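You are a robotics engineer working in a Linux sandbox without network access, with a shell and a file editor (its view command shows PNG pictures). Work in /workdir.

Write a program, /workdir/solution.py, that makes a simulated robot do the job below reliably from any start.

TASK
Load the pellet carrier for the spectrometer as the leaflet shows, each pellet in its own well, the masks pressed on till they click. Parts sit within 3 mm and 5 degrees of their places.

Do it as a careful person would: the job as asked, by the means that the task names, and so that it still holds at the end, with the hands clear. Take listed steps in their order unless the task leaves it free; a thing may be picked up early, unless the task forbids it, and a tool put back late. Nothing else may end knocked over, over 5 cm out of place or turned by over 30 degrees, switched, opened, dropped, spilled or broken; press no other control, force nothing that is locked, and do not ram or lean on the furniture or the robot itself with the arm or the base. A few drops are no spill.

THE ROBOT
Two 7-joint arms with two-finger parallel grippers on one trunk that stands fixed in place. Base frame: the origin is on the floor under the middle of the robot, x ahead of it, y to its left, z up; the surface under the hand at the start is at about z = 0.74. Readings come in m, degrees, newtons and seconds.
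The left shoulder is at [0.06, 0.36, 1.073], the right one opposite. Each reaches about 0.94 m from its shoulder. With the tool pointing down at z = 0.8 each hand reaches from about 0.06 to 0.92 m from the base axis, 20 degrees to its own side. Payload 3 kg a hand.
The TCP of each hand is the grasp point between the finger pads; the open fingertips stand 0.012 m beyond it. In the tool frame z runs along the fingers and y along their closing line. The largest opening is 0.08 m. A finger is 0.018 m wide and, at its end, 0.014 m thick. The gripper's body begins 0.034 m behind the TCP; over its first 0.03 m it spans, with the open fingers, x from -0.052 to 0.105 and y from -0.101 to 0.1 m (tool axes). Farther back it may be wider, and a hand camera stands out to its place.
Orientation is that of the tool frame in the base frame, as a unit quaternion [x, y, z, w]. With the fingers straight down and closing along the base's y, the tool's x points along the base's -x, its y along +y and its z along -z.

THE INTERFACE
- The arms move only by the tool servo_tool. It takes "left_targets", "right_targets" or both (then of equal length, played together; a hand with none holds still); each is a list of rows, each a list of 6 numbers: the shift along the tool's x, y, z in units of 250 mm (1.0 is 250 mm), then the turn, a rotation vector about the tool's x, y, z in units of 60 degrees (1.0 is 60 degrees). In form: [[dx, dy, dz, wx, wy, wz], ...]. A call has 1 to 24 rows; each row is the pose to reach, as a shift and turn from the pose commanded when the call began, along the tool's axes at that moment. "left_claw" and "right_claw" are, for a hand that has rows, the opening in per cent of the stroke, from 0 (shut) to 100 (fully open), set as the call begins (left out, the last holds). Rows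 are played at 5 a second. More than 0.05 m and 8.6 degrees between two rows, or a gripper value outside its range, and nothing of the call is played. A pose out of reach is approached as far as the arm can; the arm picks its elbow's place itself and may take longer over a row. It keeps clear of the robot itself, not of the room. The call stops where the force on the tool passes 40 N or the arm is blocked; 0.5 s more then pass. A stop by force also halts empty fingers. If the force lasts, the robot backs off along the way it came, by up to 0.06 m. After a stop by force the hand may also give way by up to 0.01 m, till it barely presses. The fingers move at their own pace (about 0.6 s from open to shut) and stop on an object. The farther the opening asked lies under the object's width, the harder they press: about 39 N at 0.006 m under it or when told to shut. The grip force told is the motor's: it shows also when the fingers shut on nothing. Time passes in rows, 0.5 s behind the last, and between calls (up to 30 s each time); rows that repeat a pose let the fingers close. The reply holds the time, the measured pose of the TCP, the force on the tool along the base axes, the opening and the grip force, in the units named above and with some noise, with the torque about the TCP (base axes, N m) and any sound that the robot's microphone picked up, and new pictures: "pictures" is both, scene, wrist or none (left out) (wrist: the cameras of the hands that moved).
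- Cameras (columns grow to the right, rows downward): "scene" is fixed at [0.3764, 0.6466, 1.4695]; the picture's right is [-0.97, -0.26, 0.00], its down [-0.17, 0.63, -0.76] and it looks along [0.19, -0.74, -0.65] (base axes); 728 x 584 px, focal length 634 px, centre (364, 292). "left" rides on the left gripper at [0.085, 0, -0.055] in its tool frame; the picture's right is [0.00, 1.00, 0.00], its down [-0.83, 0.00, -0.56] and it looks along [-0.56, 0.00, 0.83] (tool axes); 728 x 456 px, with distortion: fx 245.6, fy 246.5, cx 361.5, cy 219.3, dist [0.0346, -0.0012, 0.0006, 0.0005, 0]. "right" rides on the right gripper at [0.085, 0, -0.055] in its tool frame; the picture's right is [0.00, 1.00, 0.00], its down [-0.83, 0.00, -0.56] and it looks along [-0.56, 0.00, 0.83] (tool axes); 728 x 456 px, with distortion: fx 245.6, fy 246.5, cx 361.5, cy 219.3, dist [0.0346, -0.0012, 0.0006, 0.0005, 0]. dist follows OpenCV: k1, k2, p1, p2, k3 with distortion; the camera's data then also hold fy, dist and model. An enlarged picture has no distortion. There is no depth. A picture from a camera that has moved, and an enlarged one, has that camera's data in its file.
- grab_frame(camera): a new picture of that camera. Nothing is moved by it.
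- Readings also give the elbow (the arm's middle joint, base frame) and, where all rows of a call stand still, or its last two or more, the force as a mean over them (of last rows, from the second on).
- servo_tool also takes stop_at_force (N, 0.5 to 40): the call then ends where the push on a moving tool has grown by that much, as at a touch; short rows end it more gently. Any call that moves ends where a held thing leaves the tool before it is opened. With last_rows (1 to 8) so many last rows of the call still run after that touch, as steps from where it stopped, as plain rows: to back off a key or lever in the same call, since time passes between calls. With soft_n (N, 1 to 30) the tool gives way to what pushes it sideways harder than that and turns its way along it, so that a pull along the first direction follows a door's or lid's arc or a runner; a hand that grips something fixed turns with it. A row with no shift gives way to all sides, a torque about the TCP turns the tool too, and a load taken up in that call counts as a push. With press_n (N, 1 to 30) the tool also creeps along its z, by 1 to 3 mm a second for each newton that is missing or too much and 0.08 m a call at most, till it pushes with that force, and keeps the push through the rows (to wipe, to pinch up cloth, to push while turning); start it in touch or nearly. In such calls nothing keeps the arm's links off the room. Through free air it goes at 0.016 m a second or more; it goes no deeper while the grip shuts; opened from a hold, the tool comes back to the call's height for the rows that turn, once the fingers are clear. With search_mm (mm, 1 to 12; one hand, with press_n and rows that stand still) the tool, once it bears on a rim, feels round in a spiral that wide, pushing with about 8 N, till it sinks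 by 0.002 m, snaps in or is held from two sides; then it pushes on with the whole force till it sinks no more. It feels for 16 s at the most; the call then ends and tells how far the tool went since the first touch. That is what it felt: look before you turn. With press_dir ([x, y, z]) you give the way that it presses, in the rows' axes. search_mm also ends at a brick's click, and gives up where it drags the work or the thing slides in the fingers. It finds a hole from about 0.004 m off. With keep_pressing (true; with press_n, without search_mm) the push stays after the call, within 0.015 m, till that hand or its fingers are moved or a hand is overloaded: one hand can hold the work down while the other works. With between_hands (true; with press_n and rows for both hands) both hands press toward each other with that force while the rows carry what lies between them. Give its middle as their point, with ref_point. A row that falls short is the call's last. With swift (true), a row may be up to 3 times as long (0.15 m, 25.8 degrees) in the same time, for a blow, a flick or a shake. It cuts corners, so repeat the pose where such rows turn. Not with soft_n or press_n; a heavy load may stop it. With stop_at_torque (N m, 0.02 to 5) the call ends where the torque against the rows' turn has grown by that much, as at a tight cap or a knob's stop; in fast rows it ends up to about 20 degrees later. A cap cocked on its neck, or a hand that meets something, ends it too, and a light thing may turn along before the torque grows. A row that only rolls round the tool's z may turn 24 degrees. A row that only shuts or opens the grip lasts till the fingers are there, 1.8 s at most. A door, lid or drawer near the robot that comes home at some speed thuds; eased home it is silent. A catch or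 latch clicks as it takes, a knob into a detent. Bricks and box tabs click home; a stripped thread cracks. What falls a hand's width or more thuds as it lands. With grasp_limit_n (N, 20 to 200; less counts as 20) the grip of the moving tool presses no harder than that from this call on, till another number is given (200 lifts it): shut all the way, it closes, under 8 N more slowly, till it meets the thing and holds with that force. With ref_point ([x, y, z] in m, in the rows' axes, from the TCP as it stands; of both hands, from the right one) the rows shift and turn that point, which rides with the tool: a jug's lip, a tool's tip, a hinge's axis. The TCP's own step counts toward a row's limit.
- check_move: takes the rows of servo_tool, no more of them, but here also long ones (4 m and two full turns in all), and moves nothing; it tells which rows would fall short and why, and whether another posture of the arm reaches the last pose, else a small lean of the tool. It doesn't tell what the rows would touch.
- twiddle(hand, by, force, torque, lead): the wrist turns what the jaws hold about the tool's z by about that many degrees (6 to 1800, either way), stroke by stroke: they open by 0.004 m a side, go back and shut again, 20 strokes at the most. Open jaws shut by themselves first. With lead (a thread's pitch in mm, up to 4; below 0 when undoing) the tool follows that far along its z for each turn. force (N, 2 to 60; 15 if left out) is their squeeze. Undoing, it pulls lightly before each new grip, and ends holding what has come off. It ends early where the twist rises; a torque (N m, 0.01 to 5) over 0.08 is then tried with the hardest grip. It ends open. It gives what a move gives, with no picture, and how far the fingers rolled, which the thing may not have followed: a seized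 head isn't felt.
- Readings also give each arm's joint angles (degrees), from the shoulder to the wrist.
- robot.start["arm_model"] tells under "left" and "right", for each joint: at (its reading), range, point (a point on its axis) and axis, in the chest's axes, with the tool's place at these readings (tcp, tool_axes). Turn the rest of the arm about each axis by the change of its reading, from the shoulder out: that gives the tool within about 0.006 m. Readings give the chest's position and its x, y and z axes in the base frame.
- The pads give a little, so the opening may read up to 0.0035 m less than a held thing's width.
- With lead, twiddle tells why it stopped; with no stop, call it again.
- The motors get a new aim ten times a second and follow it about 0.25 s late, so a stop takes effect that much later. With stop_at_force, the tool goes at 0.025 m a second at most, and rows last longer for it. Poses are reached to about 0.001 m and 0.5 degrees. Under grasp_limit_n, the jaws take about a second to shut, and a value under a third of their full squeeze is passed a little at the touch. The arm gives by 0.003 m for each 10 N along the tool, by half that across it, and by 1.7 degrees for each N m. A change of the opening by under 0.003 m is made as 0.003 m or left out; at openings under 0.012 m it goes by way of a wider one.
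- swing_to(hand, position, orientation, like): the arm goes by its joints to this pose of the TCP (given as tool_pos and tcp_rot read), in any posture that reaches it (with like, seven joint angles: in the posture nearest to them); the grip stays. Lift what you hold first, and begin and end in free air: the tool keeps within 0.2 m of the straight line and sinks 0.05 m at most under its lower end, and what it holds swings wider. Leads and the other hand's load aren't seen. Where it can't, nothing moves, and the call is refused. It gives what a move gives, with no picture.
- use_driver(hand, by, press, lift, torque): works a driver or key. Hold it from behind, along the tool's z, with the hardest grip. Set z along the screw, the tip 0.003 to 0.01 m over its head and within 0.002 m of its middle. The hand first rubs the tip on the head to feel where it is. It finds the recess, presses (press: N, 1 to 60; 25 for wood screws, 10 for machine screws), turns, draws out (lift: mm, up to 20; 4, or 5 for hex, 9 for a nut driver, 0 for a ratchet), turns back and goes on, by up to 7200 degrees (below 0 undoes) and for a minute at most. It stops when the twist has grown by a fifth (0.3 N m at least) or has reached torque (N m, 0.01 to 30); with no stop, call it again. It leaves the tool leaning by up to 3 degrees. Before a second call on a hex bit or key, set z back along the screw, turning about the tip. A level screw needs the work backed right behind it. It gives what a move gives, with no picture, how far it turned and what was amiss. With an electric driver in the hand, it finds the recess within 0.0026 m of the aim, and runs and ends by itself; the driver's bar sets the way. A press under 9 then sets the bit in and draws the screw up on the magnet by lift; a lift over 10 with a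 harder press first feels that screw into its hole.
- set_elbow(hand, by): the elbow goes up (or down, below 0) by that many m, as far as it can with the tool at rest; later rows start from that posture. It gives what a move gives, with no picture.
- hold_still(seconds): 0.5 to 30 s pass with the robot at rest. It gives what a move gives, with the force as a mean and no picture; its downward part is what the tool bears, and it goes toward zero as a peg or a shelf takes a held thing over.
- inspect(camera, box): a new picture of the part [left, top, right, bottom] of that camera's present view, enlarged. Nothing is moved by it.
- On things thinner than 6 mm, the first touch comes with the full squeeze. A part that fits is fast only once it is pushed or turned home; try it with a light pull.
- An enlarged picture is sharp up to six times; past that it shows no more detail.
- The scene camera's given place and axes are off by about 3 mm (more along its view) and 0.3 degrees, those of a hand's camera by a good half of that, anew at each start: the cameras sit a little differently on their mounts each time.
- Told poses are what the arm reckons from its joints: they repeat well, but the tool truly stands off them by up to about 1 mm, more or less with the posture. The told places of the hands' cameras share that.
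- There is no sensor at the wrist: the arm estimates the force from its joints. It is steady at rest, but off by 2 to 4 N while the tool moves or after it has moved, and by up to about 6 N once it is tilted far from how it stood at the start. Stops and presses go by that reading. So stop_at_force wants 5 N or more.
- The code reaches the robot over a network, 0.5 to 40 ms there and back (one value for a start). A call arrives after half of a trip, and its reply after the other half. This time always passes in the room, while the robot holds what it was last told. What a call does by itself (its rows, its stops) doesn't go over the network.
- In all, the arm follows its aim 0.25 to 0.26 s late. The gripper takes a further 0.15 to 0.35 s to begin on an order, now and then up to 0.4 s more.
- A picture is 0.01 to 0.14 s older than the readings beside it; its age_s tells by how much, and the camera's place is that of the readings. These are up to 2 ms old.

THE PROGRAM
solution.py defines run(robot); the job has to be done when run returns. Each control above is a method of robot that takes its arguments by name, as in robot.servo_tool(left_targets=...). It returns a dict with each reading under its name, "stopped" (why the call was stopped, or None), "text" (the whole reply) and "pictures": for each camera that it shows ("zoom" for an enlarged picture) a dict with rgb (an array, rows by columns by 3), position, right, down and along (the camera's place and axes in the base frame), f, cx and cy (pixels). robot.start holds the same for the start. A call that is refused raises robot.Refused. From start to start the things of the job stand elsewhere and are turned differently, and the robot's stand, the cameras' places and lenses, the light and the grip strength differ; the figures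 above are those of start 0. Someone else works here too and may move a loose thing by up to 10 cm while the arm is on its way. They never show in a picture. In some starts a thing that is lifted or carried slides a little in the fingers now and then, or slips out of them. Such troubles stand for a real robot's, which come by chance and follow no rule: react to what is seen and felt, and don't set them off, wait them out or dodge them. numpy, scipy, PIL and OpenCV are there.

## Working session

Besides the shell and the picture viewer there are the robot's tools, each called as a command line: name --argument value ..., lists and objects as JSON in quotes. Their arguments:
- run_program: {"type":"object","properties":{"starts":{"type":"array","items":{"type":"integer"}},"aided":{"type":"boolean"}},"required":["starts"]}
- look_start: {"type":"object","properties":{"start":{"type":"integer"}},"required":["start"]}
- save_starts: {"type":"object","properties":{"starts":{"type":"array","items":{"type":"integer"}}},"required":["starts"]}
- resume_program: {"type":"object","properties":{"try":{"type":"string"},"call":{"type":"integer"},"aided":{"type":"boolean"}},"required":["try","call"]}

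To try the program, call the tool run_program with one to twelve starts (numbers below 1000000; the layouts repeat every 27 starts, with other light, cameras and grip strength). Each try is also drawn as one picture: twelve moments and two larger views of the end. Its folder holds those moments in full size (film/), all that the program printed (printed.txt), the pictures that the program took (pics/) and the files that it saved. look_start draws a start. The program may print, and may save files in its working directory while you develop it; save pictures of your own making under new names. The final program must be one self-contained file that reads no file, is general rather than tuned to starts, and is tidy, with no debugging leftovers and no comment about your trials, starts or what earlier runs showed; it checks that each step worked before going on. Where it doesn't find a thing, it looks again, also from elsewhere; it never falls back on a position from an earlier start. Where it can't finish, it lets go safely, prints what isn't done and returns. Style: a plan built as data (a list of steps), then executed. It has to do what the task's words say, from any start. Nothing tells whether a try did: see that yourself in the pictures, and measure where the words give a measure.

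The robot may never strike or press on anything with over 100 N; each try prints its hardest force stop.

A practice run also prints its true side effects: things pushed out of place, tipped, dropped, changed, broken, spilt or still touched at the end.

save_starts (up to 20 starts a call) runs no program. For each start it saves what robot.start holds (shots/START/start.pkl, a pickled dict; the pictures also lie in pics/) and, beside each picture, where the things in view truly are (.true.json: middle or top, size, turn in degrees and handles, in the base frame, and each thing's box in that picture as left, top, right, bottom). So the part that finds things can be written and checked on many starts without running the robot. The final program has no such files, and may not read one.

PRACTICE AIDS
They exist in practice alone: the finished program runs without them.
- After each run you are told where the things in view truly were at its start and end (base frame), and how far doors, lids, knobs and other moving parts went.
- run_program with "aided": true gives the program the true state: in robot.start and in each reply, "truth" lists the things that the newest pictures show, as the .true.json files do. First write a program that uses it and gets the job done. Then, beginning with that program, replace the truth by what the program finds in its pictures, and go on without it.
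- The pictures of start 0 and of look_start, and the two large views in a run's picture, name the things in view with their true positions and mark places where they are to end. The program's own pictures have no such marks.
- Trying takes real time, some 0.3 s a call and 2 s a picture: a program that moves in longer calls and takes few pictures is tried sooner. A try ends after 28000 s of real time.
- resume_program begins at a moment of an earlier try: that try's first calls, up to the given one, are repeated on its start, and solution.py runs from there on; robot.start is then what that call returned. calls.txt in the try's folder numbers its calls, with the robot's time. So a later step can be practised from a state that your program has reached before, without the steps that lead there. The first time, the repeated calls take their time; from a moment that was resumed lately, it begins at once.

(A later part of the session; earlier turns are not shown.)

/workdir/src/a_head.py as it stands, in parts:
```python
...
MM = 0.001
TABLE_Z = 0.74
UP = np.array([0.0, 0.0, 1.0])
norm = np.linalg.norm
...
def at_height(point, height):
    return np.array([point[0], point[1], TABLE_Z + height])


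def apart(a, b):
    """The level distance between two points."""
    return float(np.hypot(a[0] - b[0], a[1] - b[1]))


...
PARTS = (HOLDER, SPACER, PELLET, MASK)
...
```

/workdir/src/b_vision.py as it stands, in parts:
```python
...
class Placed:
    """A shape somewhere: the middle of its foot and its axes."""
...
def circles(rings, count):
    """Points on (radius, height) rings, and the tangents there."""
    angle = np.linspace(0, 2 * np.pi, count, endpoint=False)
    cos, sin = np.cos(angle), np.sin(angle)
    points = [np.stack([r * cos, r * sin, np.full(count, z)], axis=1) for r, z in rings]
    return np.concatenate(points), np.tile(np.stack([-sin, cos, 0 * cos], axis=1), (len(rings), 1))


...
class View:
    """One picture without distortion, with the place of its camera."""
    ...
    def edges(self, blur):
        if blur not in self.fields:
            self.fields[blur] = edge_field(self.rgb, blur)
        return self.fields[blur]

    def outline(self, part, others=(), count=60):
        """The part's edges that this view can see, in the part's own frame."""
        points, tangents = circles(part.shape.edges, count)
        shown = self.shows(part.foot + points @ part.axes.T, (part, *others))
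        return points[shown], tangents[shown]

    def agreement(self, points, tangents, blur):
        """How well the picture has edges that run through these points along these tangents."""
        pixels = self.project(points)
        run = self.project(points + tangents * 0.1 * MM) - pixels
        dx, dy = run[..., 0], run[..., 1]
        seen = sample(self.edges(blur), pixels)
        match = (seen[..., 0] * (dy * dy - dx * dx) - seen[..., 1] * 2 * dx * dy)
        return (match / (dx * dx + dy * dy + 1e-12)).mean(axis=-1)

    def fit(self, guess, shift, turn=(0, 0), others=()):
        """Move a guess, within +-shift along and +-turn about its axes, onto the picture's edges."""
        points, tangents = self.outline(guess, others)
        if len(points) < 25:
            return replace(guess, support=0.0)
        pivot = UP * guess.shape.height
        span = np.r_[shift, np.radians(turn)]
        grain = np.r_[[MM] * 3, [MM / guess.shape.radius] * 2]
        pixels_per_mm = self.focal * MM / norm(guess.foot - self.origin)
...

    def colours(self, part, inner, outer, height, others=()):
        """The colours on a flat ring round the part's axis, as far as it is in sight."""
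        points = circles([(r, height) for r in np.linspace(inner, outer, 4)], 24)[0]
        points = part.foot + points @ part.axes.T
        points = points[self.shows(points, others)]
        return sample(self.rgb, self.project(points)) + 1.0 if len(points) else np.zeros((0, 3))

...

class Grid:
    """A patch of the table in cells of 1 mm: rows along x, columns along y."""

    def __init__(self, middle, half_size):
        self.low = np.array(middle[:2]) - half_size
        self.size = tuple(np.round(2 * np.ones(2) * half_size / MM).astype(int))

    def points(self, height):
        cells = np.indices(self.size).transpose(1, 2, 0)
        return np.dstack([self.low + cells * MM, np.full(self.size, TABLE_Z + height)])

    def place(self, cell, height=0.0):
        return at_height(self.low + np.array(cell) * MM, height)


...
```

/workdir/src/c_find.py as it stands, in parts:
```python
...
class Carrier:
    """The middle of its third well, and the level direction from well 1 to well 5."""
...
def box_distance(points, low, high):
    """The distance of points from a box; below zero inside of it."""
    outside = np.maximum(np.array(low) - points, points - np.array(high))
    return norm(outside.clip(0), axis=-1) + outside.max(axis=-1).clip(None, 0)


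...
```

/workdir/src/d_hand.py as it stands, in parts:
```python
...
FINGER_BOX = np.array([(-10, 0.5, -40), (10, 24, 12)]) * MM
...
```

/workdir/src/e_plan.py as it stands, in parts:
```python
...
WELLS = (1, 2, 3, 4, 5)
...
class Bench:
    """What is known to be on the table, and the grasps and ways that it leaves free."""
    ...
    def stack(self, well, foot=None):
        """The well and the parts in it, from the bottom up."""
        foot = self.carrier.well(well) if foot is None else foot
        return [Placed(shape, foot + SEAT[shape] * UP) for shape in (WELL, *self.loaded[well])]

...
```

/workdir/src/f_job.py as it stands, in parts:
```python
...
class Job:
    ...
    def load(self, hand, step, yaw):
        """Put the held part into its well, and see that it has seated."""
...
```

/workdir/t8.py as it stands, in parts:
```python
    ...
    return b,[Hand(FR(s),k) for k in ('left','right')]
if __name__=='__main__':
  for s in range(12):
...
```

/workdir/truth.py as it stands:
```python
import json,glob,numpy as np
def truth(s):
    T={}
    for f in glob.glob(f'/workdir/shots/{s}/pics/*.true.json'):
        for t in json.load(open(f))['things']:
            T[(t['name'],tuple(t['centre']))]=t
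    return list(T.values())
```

run_program --starts '[5,6,32,33]'

```text
start 5: the program ran to its end; ended at 376 s after 233 calls; force stops 0; side effects: none; picture: runs/012_start5/film.png
truly, at the start (base frame, m): pellet carrier middle [0.58, -0.002, 0.757], turned -91.0 degrees; steel holder middle [0.442, 0.073, 0.755], turned -151.0 degrees; spacer ring middle [0.552, 0.295, 0.749], turned 150.0 degrees; iron ore pellet middle [0.784, -0.039, 0.747], turned 105.0 degrees; steel holder middle [0.477, 0.334, 0.755], turned -4.0 degrees; spacer ring middle [0.685, -0.032, 0.749], turned 48.0 degrees; limestone pellet middle [0.696, -0.21, 0.747], turned -80.0 degrees; steel holder middle [0.465, 0.201, 0.755], turned 106.0 degrees; spacer ring middle [0.816, 0.278, 0.749], turned 107.0 degrees; bauxite pellet middle [0.458, -0.101, 0.747], turned 126.0 degrees; steel holder middle [0.909, 0.249, 0.755], turned -46.0 degrees; spacer ring middle [0.735, 0.261, 0.749], turned 68.0 degrees; manganese ore pellet middle [0.785, -0.2, 0.747], turned -81.0 degrees; steel holder middle [0.762, 0.102, 0.755], turned -81.0 degrees; spacer ring middle [0.677, 0.114, 0.749], turned -63.0 degrees; copper ore pellet middle [0.695, -0.108, 0.747], turned -78.0 degrees
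truly, at the end (base frame, m): pellet carrier middle [0.58, -0.002, 0.757], turned -91.0 degrees; steel holder middle [0.581, -0.147, 0.764], turned -173.0 degrees; spacer ring middle [0.588, 0.126, 0.762], turned 162.0 degrees; iron ore pellet middle [0.784, -0.039, 0.747], turned 105.0 degrees; steel holder middle [0.587, 0.126, 0.764], turned -7.0 degrees; spacer ring middle [0.697, 0.022, 0.749], turned 55.0 degrees; limestone pellet middle [0.696, -0.21, 0.747], turned -80.0 degrees; steel holder middle [0.586, 0.058, 0.764], turned 121.0 degrees; spacer ring middle [0.585, 0.057, 0.762], turned 117.0 degrees; bauxite pellet middle [0.459, -0.101, 0.747], turned 126.0 degrees; steel holder middle [0.909, 0.249, 0.755], turned -46.0 degrees; spacer ring middle [0.735, 0.261, 0.749], turned 68.0 degrees; manganese ore pellet middle [0.785, -0.2, 0.747], turned -81.0 degrees; steel holder middle [0.643, 0.123, 0.766], turned -59.0 degrees; spacer ring middle [0.783, 0.083, 0.749], turned -59.0 degrees; copper ore pellet middle [0.492, -0.348, 0.764], turned -103.0 degrees

start 6: the program ran to its end; ended at 409 s after 250 calls; force stops 0; side effects: none; picture: runs/012_start6/film.png
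truly, at the start (base frame, m): pellet carrier middle [0.643, -0.046, 0.757], turned -90.0 degrees; steel holder middle [0.468, 0.151, 0.755], turned -18.0 degrees; spacer ring middle [0.81, 0.106, 0.749], turned -12.0 degrees; iron ore pellet middle [0.846, -0.113, 0.747], turned -101.0 degrees; steel holder middle [0.52, 0.298, 0.755], turned 38.0 degrees; spacer ring middle [0.868, 0.203, 0.749], turned 143.0 degrees; limestone pellet middle [0.482, -0.34, 0.747], turned 140.0 degrees; steel holder middle [0.618, 0.197, 0.755], turned -117.0 degrees; spacer ring middle [0.76, 0.31, 0.749], turned -100.0 degrees; bauxite pellet middle [0.764, 0.02, 0.747], turned 14.0 degrees; steel holder middle [0.603, 0.29, 0.755], turned 13.0 degrees; spacer ring middle [0.84, 0.035, 0.749], turned -23.0 degrees; manganese ore pellet middle [0.944, -0.333, 0.747], turned 166.0 degrees; steel holder middle [0.74, -0.149, 0.755], turned -10.0 degrees; spacer ring middle [0.515, 0.034, 0.749], turned 51.0 degrees; copper ore pellet middle [0.553, -0.089, 0.747], turned 170.0 degrees
truly, at the end (base frame, m): pellet carrier middle [0.643, -0.046, 0.757], turned -90.0 degrees; steel holder middle [0.468, 0.151, 0.755], turned -18.0 degrees; spacer ring middle [0.81, 0.106, 0.749], turned -12.0 degrees; iron ore pellet middle [0.846, -0.113, 0.747], turned -101.0 degrees; steel holder middle [0.647, 0.081, 0.764], turned 40.0 degrees; spacer ring middle [0.868, 0.203, 0.749], turned 143.0 degrees; limestone pellet middle [0.482, -0.34, 0.747], turned 140.0 degrees; steel holder middle [0.647, -0.191, 0.764], turned -138.0 degrees; spacer ring middle [0.647, 0.081, 0.762], turned -90.0 degrees; bauxite pellet middle [0.635, 0.019, 0.786], turned 14.0 degrees; steel holder middle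 [0.647, 0.012, 0.764], turned 25.0 degrees; spacer ring middle [0.84, 0.035, 0.749], turned -23.0 degrees; manganese ore pellet middle [0.944, -0.333, 0.747], turned 166.0 degrees; steel holder middle [0.454, -0.054, 0.765], turned -11.0 degrees; spacer ring middle [0.646, 0.012, 0.762], turned 93.0 degrees; copper ore pellet middle [0.404, 0.195, 0.747], turned -80.0 degrees

start 32: the program ran to its end; ended at 466 s after 286 calls; force stops 0; side effects: none; picture: runs/012_start32/film.png
truly, at the start (base frame, m): pellet carrier middle [0.58, -0.002, 0.757], turned -91.0 degrees; steel holder middle [0.442, 0.073, 0.755], turned -151.0 degrees; spacer ring middle [0.552, 0.295, 0.749], turned 150.0 degrees; iron ore pellet middle [0.784, -0.039, 0.747], turned 105.0 degrees; steel holder middle [0.477, 0.334, 0.755], turned -4.0 degrees; spacer ring middle [0.685, -0.032, 0.749], turned 48.0 degrees; limestone pellet middle [0.696, -0.21, 0.747], turned -80.0 degrees; steel holder middle [0.465, 0.201, 0.755], turned 106.0 degrees; spacer ring middle [0.816, 0.278, 0.749], turned 107.0 degrees; bauxite pellet middle [0.458, -0.101, 0.747], turned 126.0 degrees; steel holder middle [0.909, 0.249, 0.755], turned -46.0 degrees; spacer ring middle [0.735, 0.261, 0.749], turned 68.0 degrees; manganese ore pellet middle [0.785, -0.2, 0.747], turned -81.0 degrees; steel holder middle [0.762, 0.102, 0.755], turned -81.0 degrees; spacer ring middle [0.677, 0.114, 0.749], turned -63.0 degrees; copper ore pellet middle [0.695, -0.108, 0.747], turned -78.0 degrees
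truly, at the end (base frame, m): pellet carrier middle [0.58, -0.002, 0.757], turned -91.0 degrees; steel holder middle [0.558, -0.147, 0.776], turned -155.0 degrees; spacer ring middle [0.587, 0.126, 0.762], turned 152.0 degrees; iron ore pellet middle [0.784, -0.039, 0.747], turned 105.0 degrees; steel holder middle [0.587, 0.125, 0.764], turned 14.0 degrees; spacer ring middle [0.685, -0.032, 0.749], turned 48.0 degrees; limestone pellet middle [0.696, -0.21, 0.747], turned -80.0 degrees; steel holder middle [0.586, 0.057, 0.764], turned 132.0 degrees; spacer ring middle [0.586, 0.057, 0.762], turned 106.0 degrees; bauxite pellet middle [0.458, -0.101, 0.747], turned 126.0 degrees; steel holder middle [0.909, 0.249, 0.755], turned -46.0 degrees; spacer ring middle [0.735, 0.261, 0.749], turned 68.0 degrees; manganese ore pellet middle [0.584, 0.026, 0.78], turned -105.0 degrees; steel holder middle [0.762, 0.102, 0.755], turned -81.0 degrees; spacer ring middle [0.716, 0.108, 0.749], turned -132.0 degrees; copper ore pellet middle [0.497, -0.399, 0.747], turned -166.0 degrees

start 33: the program ran to its end; ended at 413 s after 250 calls; force stops 0; side effects: none; picture: runs/012_start33/film.png
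truly, at the start (base frame, m): pellet carrier middle [0.643, -0.046, 0.757], turned -90.0 degrees; steel holder middle [0.468, 0.151, 0.755], turned -18.0 degrees; spacer ring middle [0.81, 0.106, 0.749], turned -12.0 degrees; iron ore pellet middle [0.846, -0.113, 0.747], turned -101.0 degrees; steel holder middle [0.52, 0.298, 0.755], turned 38.0 degrees; spacer ring middle [0.868, 0.203, 0.749], turned 143.0 degrees; limestone pellet middle [0.482, -0.34, 0.747], turned 140.0 degrees; steel holder middle [0.618, 0.197, 0.755], turned -117.0 degrees; spacer ring middle [0.76, 0.31, 0.749], turned -100.0 degrees; bauxite pellet middle [0.764, 0.02, 0.747], turned 14.0 degrees; steel holder middle [0.603, 0.29, 0.755], turned 13.0 degrees; spacer ring middle [0.84, 0.035, 0.749], turned -23.0 degrees; manganese ore pellet middle [0.944, -0.333, 0.747], turned 166.0 degrees; steel holder middle [0.74, -0.149, 0.755], turned -10.0 degrees; spacer ring middle [0.515, 0.034, 0.749], turned 51.0 degrees; copper ore pellet middle [0.553, -0.089, 0.747], turned 170.0 degrees
truly, at the end (base frame, m): pellet carrier middle [0.643, -0.046, 0.757], turned -90.0 degrees; steel holder middle [0.468, 0.151, 0.755], turned -18.0 degrees; spacer ring middle [0.81, 0.106, 0.749], turned -12.0 degrees; iron ore pellet middle [0.846, -0.113, 0.747], turned -101.0 degrees; steel holder middle [0.648, 0.081, 0.764], turned 61.0 degrees; spacer ring middle [0.868, 0.203, 0.749], turned 143.0 degrees; limestone pellet middle [0.482, -0.34, 0.747], turned 140.0 degrees; steel holder middle [0.617, -0.165, 0.776], turned -149.0 degrees; spacer ring middle [0.648, 0.081, 0.762], turned -100.0 degrees; bauxite pellet middle [0.658, 0.051, 0.786], turned 18.0 degrees; steel holder middle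 [0.648, 0.013, 0.764], turned 25.0 degrees; spacer ring middle [0.84, 0.035, 0.749], turned -23.0 degrees; manganese ore pellet middle [0.944, -0.333, 0.747], turned 166.0 degrees; steel holder middle [0.45, -0.096, 0.772], turned -18.0 degrees; spacer ring middle [0.648, 0.013, 0.762], turned 92.0 degrees; copper ore pellet middle [0.418, 0.147, 0.759], turned -58.0 degrees
```

```bash
cd /workdir; grep -E "set_elbow|swing|skip|SETBACK|range" runs/012_start6/log.txt | cut -c1-900; grep " go " runs/012_start6/log.txt | sed -n '10,24p' | cut -c1-120
cat > t12.py <<'EOF'
import pickle,numpy as np,cv2
D=[d for s in (5,6,32,33) for d in pickle.load(open(f'runs/012_start{s}/drops.pkl','rb'))]
print(len(D),[(d['kind'],len(d['views'])) for d in D])
T=[]
for i,d in enumerate(D):
    im=d['views'][1]['rgb'][:,:,::-1]; h,w=im.shape[:2]; c=im[h//2-170:h//2+170,w//2-200:w//2+200]
    c=cv2.resize(c,(240,204),interpolation=cv2.INTER_AREA); cv2.putText(c,f"{i} {d['kind']}",(3,14),0,.5,(0,255,255),1); T.append(c)
while len(T)%6: T.append(T[0]*0)
cv2.imwrite('pics/m.png',np.vstack([np.hstack(T[i:i+6]) for i in range(0,len(T),6)]))
EOF
python t12.py
```

```text
   2.2 set_elbow [-2, -4, -9, 142, -1, 42, -10] -> [-2, -4, -9, 142, -1, 42, -10] dt 0.8 {'right hand out of reach, approached as far as the arm can': 'row 1'}
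  15.7 set_elbow [-13, -4, 2, 142, 0, 43, -11] -> [-13, -4, 2, 141, 0, 43, -11] dt 0.9 {'left hand out of reach, approached as far as the arm can': 'row 1'}
  26.3 found {'mask': 5, 'spacer': 5, 'orange': 1, 'red': 1, 'white': 1, 'green': 1, 'black': 1, 'holder': 5}
  36.3 set_elbow [-12, -4, 1, 142, 0, 42, -11] -> [-12, -4, 1, 142, 0, 42, -11] dt 0.8 {'right hand out of reach, approached as far as the arm can': 'row 1'}
  60.2 set_elbow [-68, -8, 58, 141, 9, 43, -18] -> [-68, -8, 58, 141, 9, 43, -18] dt 0.8 {'left hand out of reach, approached as far as the arm can': 'row 1'}
  85.2 set_elbow [-65, -6, 54, 141, 7, 43, -17] -> [-64, -7, 54, 141, 8, 43, -17] dt 0.9 {'right hand out of reach, approached as far as the arm can': 'row 1'}
 220.9 set_elbow [-28, -4, 17, 141, 2, 42, -12] -> [-28, -4, 17, 141, 2, 42, -12] dt 0.8 {'left hand out of reach, approached as far as the arm can': 'row 1'}
 252.1 c154 pick ('orange', [0.763, 0.02], 'left', -121, 0, 0, 0.1)
 255.0 set_elbow [-19, -4, 8, 141, 1, 43, -12] -> [-19, -4, 8, 141, 1, 43, -12] dt 0.8 {'right hand out of reach, approached as far as the arm can': 'row 1'}
 290.3 set_elbow [-2, -4, -10, 142, -1, 42, -10] -> [-2, -4, -10, 142, -1, 42, -10] dt 0.9 {'left hand out of reach, approached as far as the arm can': 'row 1'}
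 325.5 set_elbow [-18, -4, 7, 141, 1, 43, -12] -> [-18, -4, 7, 141, 1, 43, -12] dt 0.8 {'right hand out of reach, approached as far as the arm can': 'row 1'}
 360.6 set_elbow [-4, -4, -8, 141, 0, 43, -11] -> [-4, -4, -8, 141, 0, 42, -11] dt 0.8 {'left hand out of reach, approached as far as the arm can': 'row 1'}
 396.0 set_elbow [1, -4, -12, 141, -2, 43, -10] -> [1, -4, -12, 141, -2, 43, -10] dt 0.8 {'right hand out of reach, approached as far as the arm can': 'row 1'}
 405.2 swing [43, 7, -15, 123, 2, 50, -173] [-19, -35, -9, 158, -6, 57, -23] 4.199999999999989 Pose(position=array([0.3602, 0.5203, 1.0302]), yaw=np.float64(-359.88495011431735), tilt=np.float64(0.2294126810732174))
 405.2 {'at': [10.41, 12.06, 5.11, 106.61, -1.2, 61.36, 15.94], 'range': [[-164.0, 164.0], [-99.0, 99.0], [-164.0, 164.0], [6.0, 174.0], [-164.0, 164.0], [-33.0, 179.0], [-209.0, 119.0]], 'point': [[0.06, 0.36, 0.0], [0.06, 0.36, 0.0], [0.1249, 0.3481, 0.309], [0.2026, 0.3263, 0.2919], [0.5651, 0.2243, 0.1803], [0.5651, 0.2243, 0.1803], [0.6498, 0.2, 0.0733]], 'axis': [[0.0, 0.0, -1.0], [0.1807, 0.9835, 0.0], [-0.2055, 0.0378, -0.9779], [0.2656, 0.9639, -0.0186], [-0.8439, 0.2418, 0.479], [0.2753, 0.9614, -0.0003], [-0.0002, 0.0003, 1.0]], 'slides': [False, False, False, False, False, False, False], 'tcp': [0.6498, 0.2, -0.0267], 'tool_axes': [[-1.0, 0.0007, -0.0002], [0.0007, 1.0, -0.0003], [0.0002, -0.0003, -1.0]]}
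  21.8    go r [0.42, -0.2, 1.03] 0 0 q [10, -24, 14, 150, 7, 55, 18]
  24.0    go r [0.68, -0.2, 1.03] 0 0 q [5, 18, 10, 101, -4, 61, 17]
  26.3    go r [0.68, -0.45, 1.03] 0 0 q [-10, 15, 2, 104, -1, 60, -8]
  36.3    go r [0.52, -0.45, 0.96] 0 0 q [-12, -4, 1, 142, 0, 42, -11]
  38.9    go r [0.36, -0.52, 1.03] 0 0 q [-20, -36, -8, 158, -6, 57, -23]
  42.6    go l [0.67, 0.11, 0.83] 54 0 q [9, 38, 15, 103, -13, 41, 85]
  46.1    go l [0.67, 0.06, 0.83] -36 0 q [0, 46, 31, 94, -30, 48, 8]
  49.4    go l [0.62, 0.05, 0.83] -126 0 q [-12, 47, 46, 103, -45, 49, -70]
  52.9    go l [0.62, 0.1, 0.83] -216 0 q [-28, 53, 59, 109, -58, 54, -156]
  60.2    go l [0.52, 0.45, 0.96] 0 0 q [-68, -8, 58, 141, 9, 43, -18]
  62.8    go l [0.36, 0.52, 1.03] 0 0 q [-59, -40, 31, 158, 23, 60, -46]
  66.7    go r [0.66, -0.22, 0.83] -64 0 q [4, 32, 9, 112, -8, 37, 82]
  70.9    go r [0.68, -0.18, 0.83] 26 0 q [-8, 39, 26, 104, -24, 42, 6]
  74.5    go r [0.63, -0.16, 0.83] 116 0 q [-22, 40, 43, 113, -40, 43, -71]
  77.8    go r [0.61, -0.21, 0.83] 206 0 q [-40, 46, 57, 118, -55, 48, -156]
23 [('holder', 4), ('mask', 4), ('mask', 4), ('green', 4), ('holder', 4), ('holder', 4), ('mask', 4), ('orange', 4), ('mask', 4), ('green', 4), ('holder', 4), ('holder', 4), ('spacer', 4), ('mask', 4), ('black', 4), ('mask', 4), ('green', 4), ('holder', 4), ('mask', 4), ('orange', 4), ('mask', 4), ('green', 4), ('holder', 4)]
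```

View /workdir/pics/m.png

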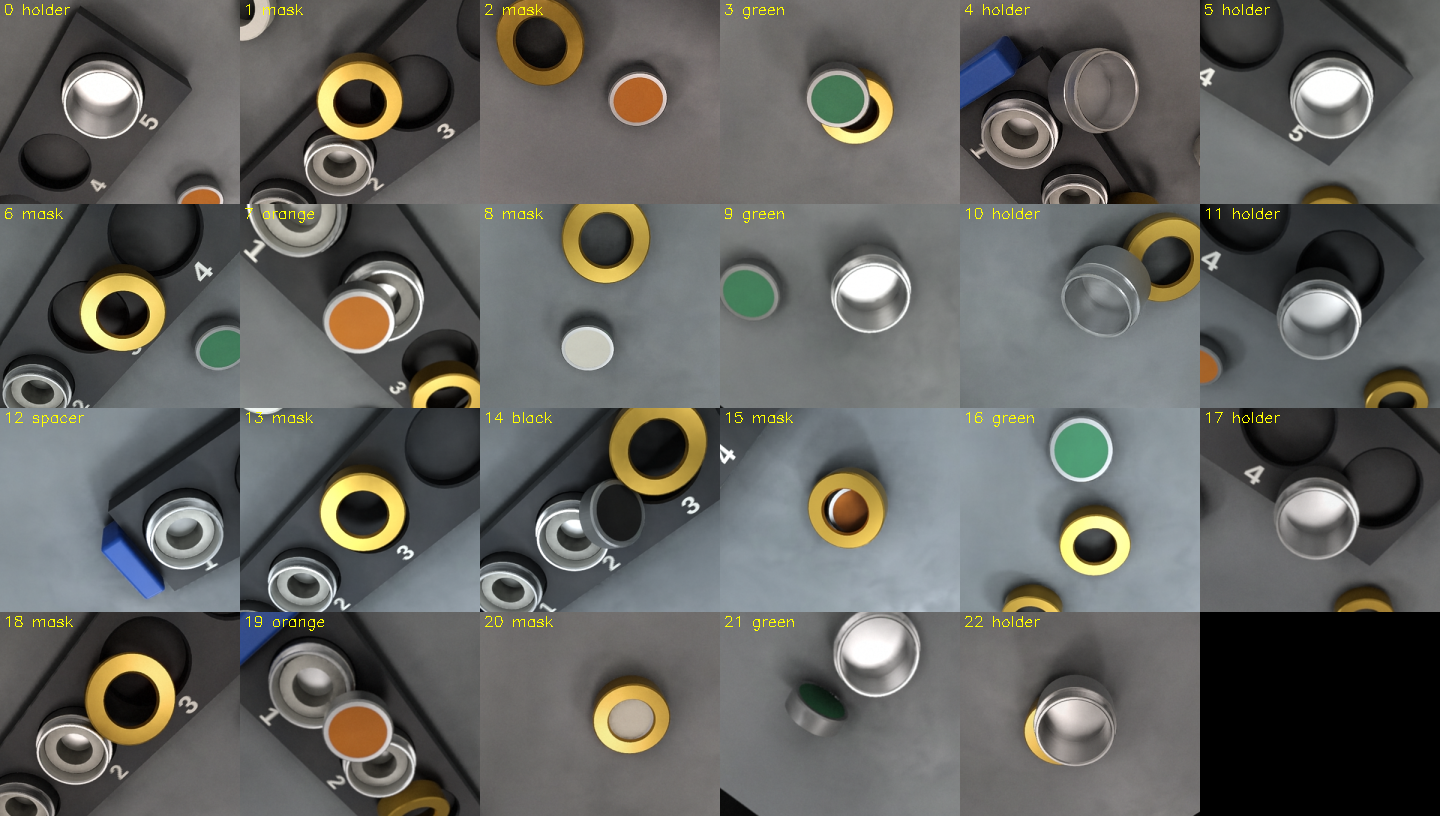

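```bash
cd /workdir; cat dev.py; cp -r src src_v1; python - <<'EOF'
import re
s=open('src/b_vision.py').read()
a=s.index('    def fit(self, guess'); b=s.index('    def colours(self')
s=s[:a]+s[b:]
fit='''def fit(views, guess, shift, turn=(0, 0), others=()):
    """Move a guess, within +-shift mm along and +-turn about its axes, onto the pictures' edges."""
    outlines = [(view, *view.outline(guess, others)) for view in views]
    outlines = [outline for outline in outlines if len(outline[1]) >= 25]
    if not outlines:
        return replace(guess, support=0.0)
    pivot = UP * guess.shape.height
    span = np.r_[np.array(shift) * MM, np.radians(turn)]
    grain = np.r_[[MM] * 3, [MM / guess.shape.radius] * 2]
    coarse = views[0].coarse_blur(guess.foot)

    def poses(trials):
        turns = Rotation.from_rotvec(np.c_[trials[:, 3:], np.zeros(len(trials))]).as_matrix()
        axes = guess.axes @ turns
        return guess.foot + (trials[:, :3] + pivot) @ guess.axes.T - axes @ pivot, axes

    def scores(trials, blur, every=1):
        feet, axes = poses(trials)
        turned = axes.transpose(0, 2, 1)
        return np.hstack([view.agreement(feet[:, None] + points[::every] @ turned,
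                                         tangents[::every] @ turned, blur)
                          for view, points, tangents in outlines]).mean(axis=1)

    random = np.random.default_rng(0)
    count = int(np.clip(3 * np.prod(np.maximum(2 * span / grain, 1)), 200, 20000 / len(views) ** 2))
    trials = random.uniform(-span, span, (count, 5))
    kept = trials[np.argsort(-scores(trials, coarse, 3))[:12]]
    for step, blur, keep in ((0.8, coarse, 12), (0.5, coarse, 8), (0.35, 1.0, 6), (0.25, 1.0, 4),
                             (0.15, 1.0, 2), (0.1, 1.0, 1), (0.06, 1.0, 1), (0.04, 1.0, 1)):
        nudges = random.normal(size=(len(kept), 240 // len(kept), 5)) * step * grain
        nudges[:, 0] = 0
        trials = np.clip(kept[:, None] + nudges, -span, span)
        rated = scores(trials.reshape(-1, 5), blur).reshape(trials.shape[:2])
        order = np.argsort(-rated.max(axis=1))[:keep]
        kept = trials[order, rated.argmax(axis=1)[order]]
    feet, axes = poses(kept)
    return replace(guess, foot=feet[0], axes=axes[0], support=float(rated.max()))


class Grid:'''
s=s.replace('class Grid:',fit)
s=s.replace('''        return (match / (dx * dx + dy * dy + 1e-12)).mean(axis=-1)
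''','''        return match / (dx * dx + dy * dy + 1e-12)
''')
s=s.replace('''    def outline(self, part''','''    def coarse_blur(self, point):
        """The blur, in pixels, that spreads an edge at this point over about a millimetre."""
        return round(float(np.clip(0.45 * self.focal * MM / norm(point - self.origin), 1.0, 2.5)), 1)

    def outline(self, part''')
open('src/b_vision.py','w').write(s)
EOF
cat > t13.py <<'EOF'
import pickle,sys,time
from dev import *
SH={s.name:s for s in PARTS}
D=[d for s in (5,6,32,33) for d in pickle.load(open(f'runs/012_start{s}/drops.pkl','rb'))]
def mkview(v):
    def hides(points,eye):
        rays=(np.linspace(points,eye,60)-v['tcp'])@v['axes']; rays[...,1]=np.abs(rays[...,1])-v['gap']/2
        return (box_distance(rays,*FINGER_BOX)<0).any(axis=0)
    return View(v,np.zeros(6),hides)
def unit(v): return v/norm(v,axis=-1,keepdims=True)
def frames(normals):
    side=unit(np.cross(UP,normals)+[0,1e-9,0])
    return np.stack([np.cross(side,normals),side,normals],axis=-1)
def ring_guesses(view,rings,place,random,count=120000):
    blur=view.coarse_blur(place)*1.5
    field=view.edges(blur)
    cells=np.argwhere(norm(field,axis=2)>0.55)
    cells=cells[random.integers(len(cells),size=count)]
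    angle=np.arctan2(*field[tuple(cells.T)].T[::-1])/2
    rays=np.c_[(cells[:,::-1]-view.centre)/view.focal,np.ones(count)]@view.axes
    plane=np.cross(rays,np.c_[-np.sin(angle),np.cos(angle),0*angle]@view.axes)
    points=view.origin+rays*((TABLE_Z+random.uniform(0.005,0.07,count)-view.origin[2])/rays[:,2])[:,None]
    normals=unit(unit(random.normal(size=(count,3)))+UP*0.7)
    centres=points+random.choice([-1,1],(count,1))*rings[0][0]*unit(np.cross(normals,np.cross(normals,plane)))
    ok=(np.sum(normals*unit(rays),axis=1)<-0.25)&(norm((centres-place)[:,:2],axis=1)<0.09)&(normals[:,2]>-0.2)
    return centres[ok],normals[ok]
def rate(views,rings,centres,normals,blur,count):
    points,tangents=circles(rings,count); turned=frames(normals).transpose(0,2,1)
    tot=0;w=0
    for view in views:
        facing=np.clip(np.sum(normals*unit(view.origin-centres),axis=1)*5,0,1)
        tot=tot+facing*view.agreement(centres[:,None]+points@turned,tangents@turned,blur).mean(axis=1); w=w+facing
    return tot/(w+0.5)
def tumbled(views,shape,place,known):
    random=np.random.default_rng(0)
    rings=shape.edges[shape.edges[:,1]>shape.height-1.5*MM]-[0,shape.height]
    blur=round(views[0].coarse_blur(place)*1.5,1)
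    C=[];N=[]
    for view in views:
        c,n=ring_guesses(view,rings[np.argsort(rings[:,1])[::-1]],place,random)
        sc=np.concatenate([rate([view],rings,c[k:k+20000],n[k:k+20000],blur,12) for k in range(0,len(c),20000)])
        for k in known: sc[norm(c-k.top,axis=1)<8*MM]=-1
        b=np.argsort(-sc)[:250]; c,n=c[b],n[b]
        sc=[];cs=[]
        for s in np.linspace(0.88,1.12,17):
            cs.append(view.origin+(c-view.origin)*s); sc.append(rate(views,rings,cs[-1],n,blur,12))
        C.append(np.array(cs)[np.argmax(sc,axis=0),np.arange(len(c))]); N.append(n)
    C=np.concatenate(C);N=np.concatenate(N)
    for step,keep in ((1.5,400),(1.2,250),(1,150),(.7,100),(.5,100)):
        j=random.normal(size=(2,len(C),16,3))*step*MM; j[:,:,0]=0
        c=C[:,None]+j[0]; n=unit(N[:,None]+j[1]/shape.radius)
        sc=rate(views,rings,c.reshape(-1,3),n.reshape(-1,3),blur,16).reshape(len(C),16)
        for k in known: sc[norm(c-k.top,axis=2)<8*MM]=-1
        o=np.argsort(-sc.max(axis=1))[:keep]; a=sc.argmax(axis=1)[o]
        C,N,S=c[o,a],n[o,a],sc[o,a]
    out=[]
    for c,n,s in zip(C,N,S):
        if all(norm(c-p.top)>5*MM or n@p.axes[:,2]<0.95 for p in out): out.append(Placed(shape,c-shape.height*n,frames(n),s))
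    return [(p.support,fit(views,p,(1.5,1.5,2),(4,4),known)) for p in out[:6]]
if __name__=='__main__':
  T=[]
  for i in map(int,sys.argv[1:]) if sys.argv[1:] else range(len(D)):
    d=D[i]; views=[mkview(v) for v in d['views']]; t=time.time()
    b=Bench(); b.carrier=Carrier(*d['carrier']); b.loaded={w:[SH[n] for n in v] for w,v in d['loaded'].items()}
    known=[p for w in WELLS for p in b.stack(w) if apart(p.foot,d['spot'])<0.13]
    for n,k,f in d['loose']:
        if apart(f,d['spot'])<0.12:
            p=fit(views,Placed(SH[n],f),(12,12,1))
            if p.support>0.4: known.append(p)
    R=sorted(tumbled(views,SH[d['shape']],at_height(d['spot'],0.025),known),key=lambda r:-r[1].support)
    print(i,d['kind'],'%.1fs'%(time.time()-t),' | '.join('%.2f/%.2f c%s l%.0f'%(s,p.support,np.round((p.foot+p.top)/2*1e3-[0,0,740]).astype(int).tolist(),p.lean) for s,p in R[:3]))
EOF
python t13.py
```

```text
import json,glob,sys,time,numpy as np,cv2
np.set_printoptions(suppress=True,linewidth=170,precision=4)
import os
src=''.join(open(f).read() for f in sorted(glob.glob('/workdir/src/[a-z]_*.py')))
exec(compile(src,'sol','exec'))
from truth import truth
def pic(f):
    d=json.load(open(f[:-4]+'.json')); d['rgb']=cv2.imread(f)[:,:,::-1].copy(); return d
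def draw(v,parts,others=(),scale=1):
    im=cv2.resize(v.rgb,None,fx=scale,fy=scale,interpolation=cv2.INTER_CUBIC)
    for p in parts:
        pts,_=v.outline(p,others)
        for u in v.project(p.foot+pts@p.axes.T): cv2.circle(im,(int((u[0]+.5)*scale),int((u[1]+.5)*scale)),1,(255,0,255),-1)
    return im
def save(ims,cols,f='pics/m1.png',s=1):
    h=max(i.shape[0] for i in ims); w=max(i.shape[1] for i in ims); rows=(len(ims)+cols-1)//cols
    M=np.zeros((rows*h,cols*w,3),np.uint8)
    for k,i in enumerate(ims): M[k//cols*h:k//cols*h+i.shape[0],k%cols*w:k%cols*w+i.shape[1]]=i if i.ndim==3 else i[...,None]
    if s!=1: M=cv2.resize(M,None,fx=s,fy=s,interpolation=cv2.INTER_AREA)
    cv2.imwrite(f,M[:,:,::-1])
NAME={'steel holder':'holder','spacer ring':'spacer','iron ore pellet':'red','limestone pellet':'white','bauxite pellet':'orange','manganese ore pellet':'black','copper ore pellet':'green'}
0 holder 3.4s 0.41/0.54 c[580, -146, 23] l1 | 0.32/0.32 c[583, -77, -5] l5
1 mask 3.3s 0.59/0.59 c[609, 12, 28] l0
2 mask 3.3s 0.65/0.66 c[459, -29, 8] l0
3 green 2.7s 0.65/0.65 c[492, -347, 22] l1
4 holder 4.1s 0.40/0.52 c[644, 124, 26] l38 | 0.29/0.37 c[588, 60, 14] l23 | 0.29/0.37 c[583, 130, 11] l19
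5 holder 3.5s 0.43/0.57 c[647, -191, 24] l1 | 0.38/0.40 c[647, -124, -2] l3
6 mask 3.3s 0.62/0.62 c[636, -78, 29] l0
7 orange 2.6s 0.59/0.68 c[634, 18, 46] l0
8 mask 3.6s 0.68/0.70 c[480, -419, 8] l0
9 green 2.9s 0.61/0.67 c[403, 195, 7] l0
10 holder 3.2s 0.43/0.53 c[454, -55, 25] l30
11 holder 3.5s 0.43/0.57 c[559, -148, 35] l0 | 0.33/0.37 c[584, -79, -4] l1
12 spacer 2.9s 0.44/0.56 c[717, 108, 8] l1 | 0.29/0.32 c[585, 127, 24] l10 | 0.29/0.31 c[590, 127, 33] l28
13 mask 3.2s 0.63/0.65 c[595, -17, 28] l0
14 black 3.3s 0.45/0.57 c[584, 25, 39] l48 | 0.32/0.41 c[584, 122, 28] l20 | 0.30/0.39 c[587, 121, 32] l23
15 mask 2.9s 0.62/0.68 c[465, -99, 14] l17
16 green 2.6s 0.66/0.64 c[498, -399, 6] l0
17 holder 3.1s 0.43/0.54 c[617, -166, 35] l0
18 mask 3.2s 0.57/0.64 c[644, -38, 31] l18
19 orange 2.5s 0.56/0.61 c[658, 50, 45] l0
20 mask 3.4s 0.63/0.71 c[479, -341, 8] l0
21 green 3.5s 0.28/0.43 c[469, 150, -6] l5 | 0.34/0.42 c[419, 146, 18] l84 | 0.36/0.32 c[418, 147, 16] l88
22 holder 3.3s 0.45/0.58 c[450, -96, 32] l0
```

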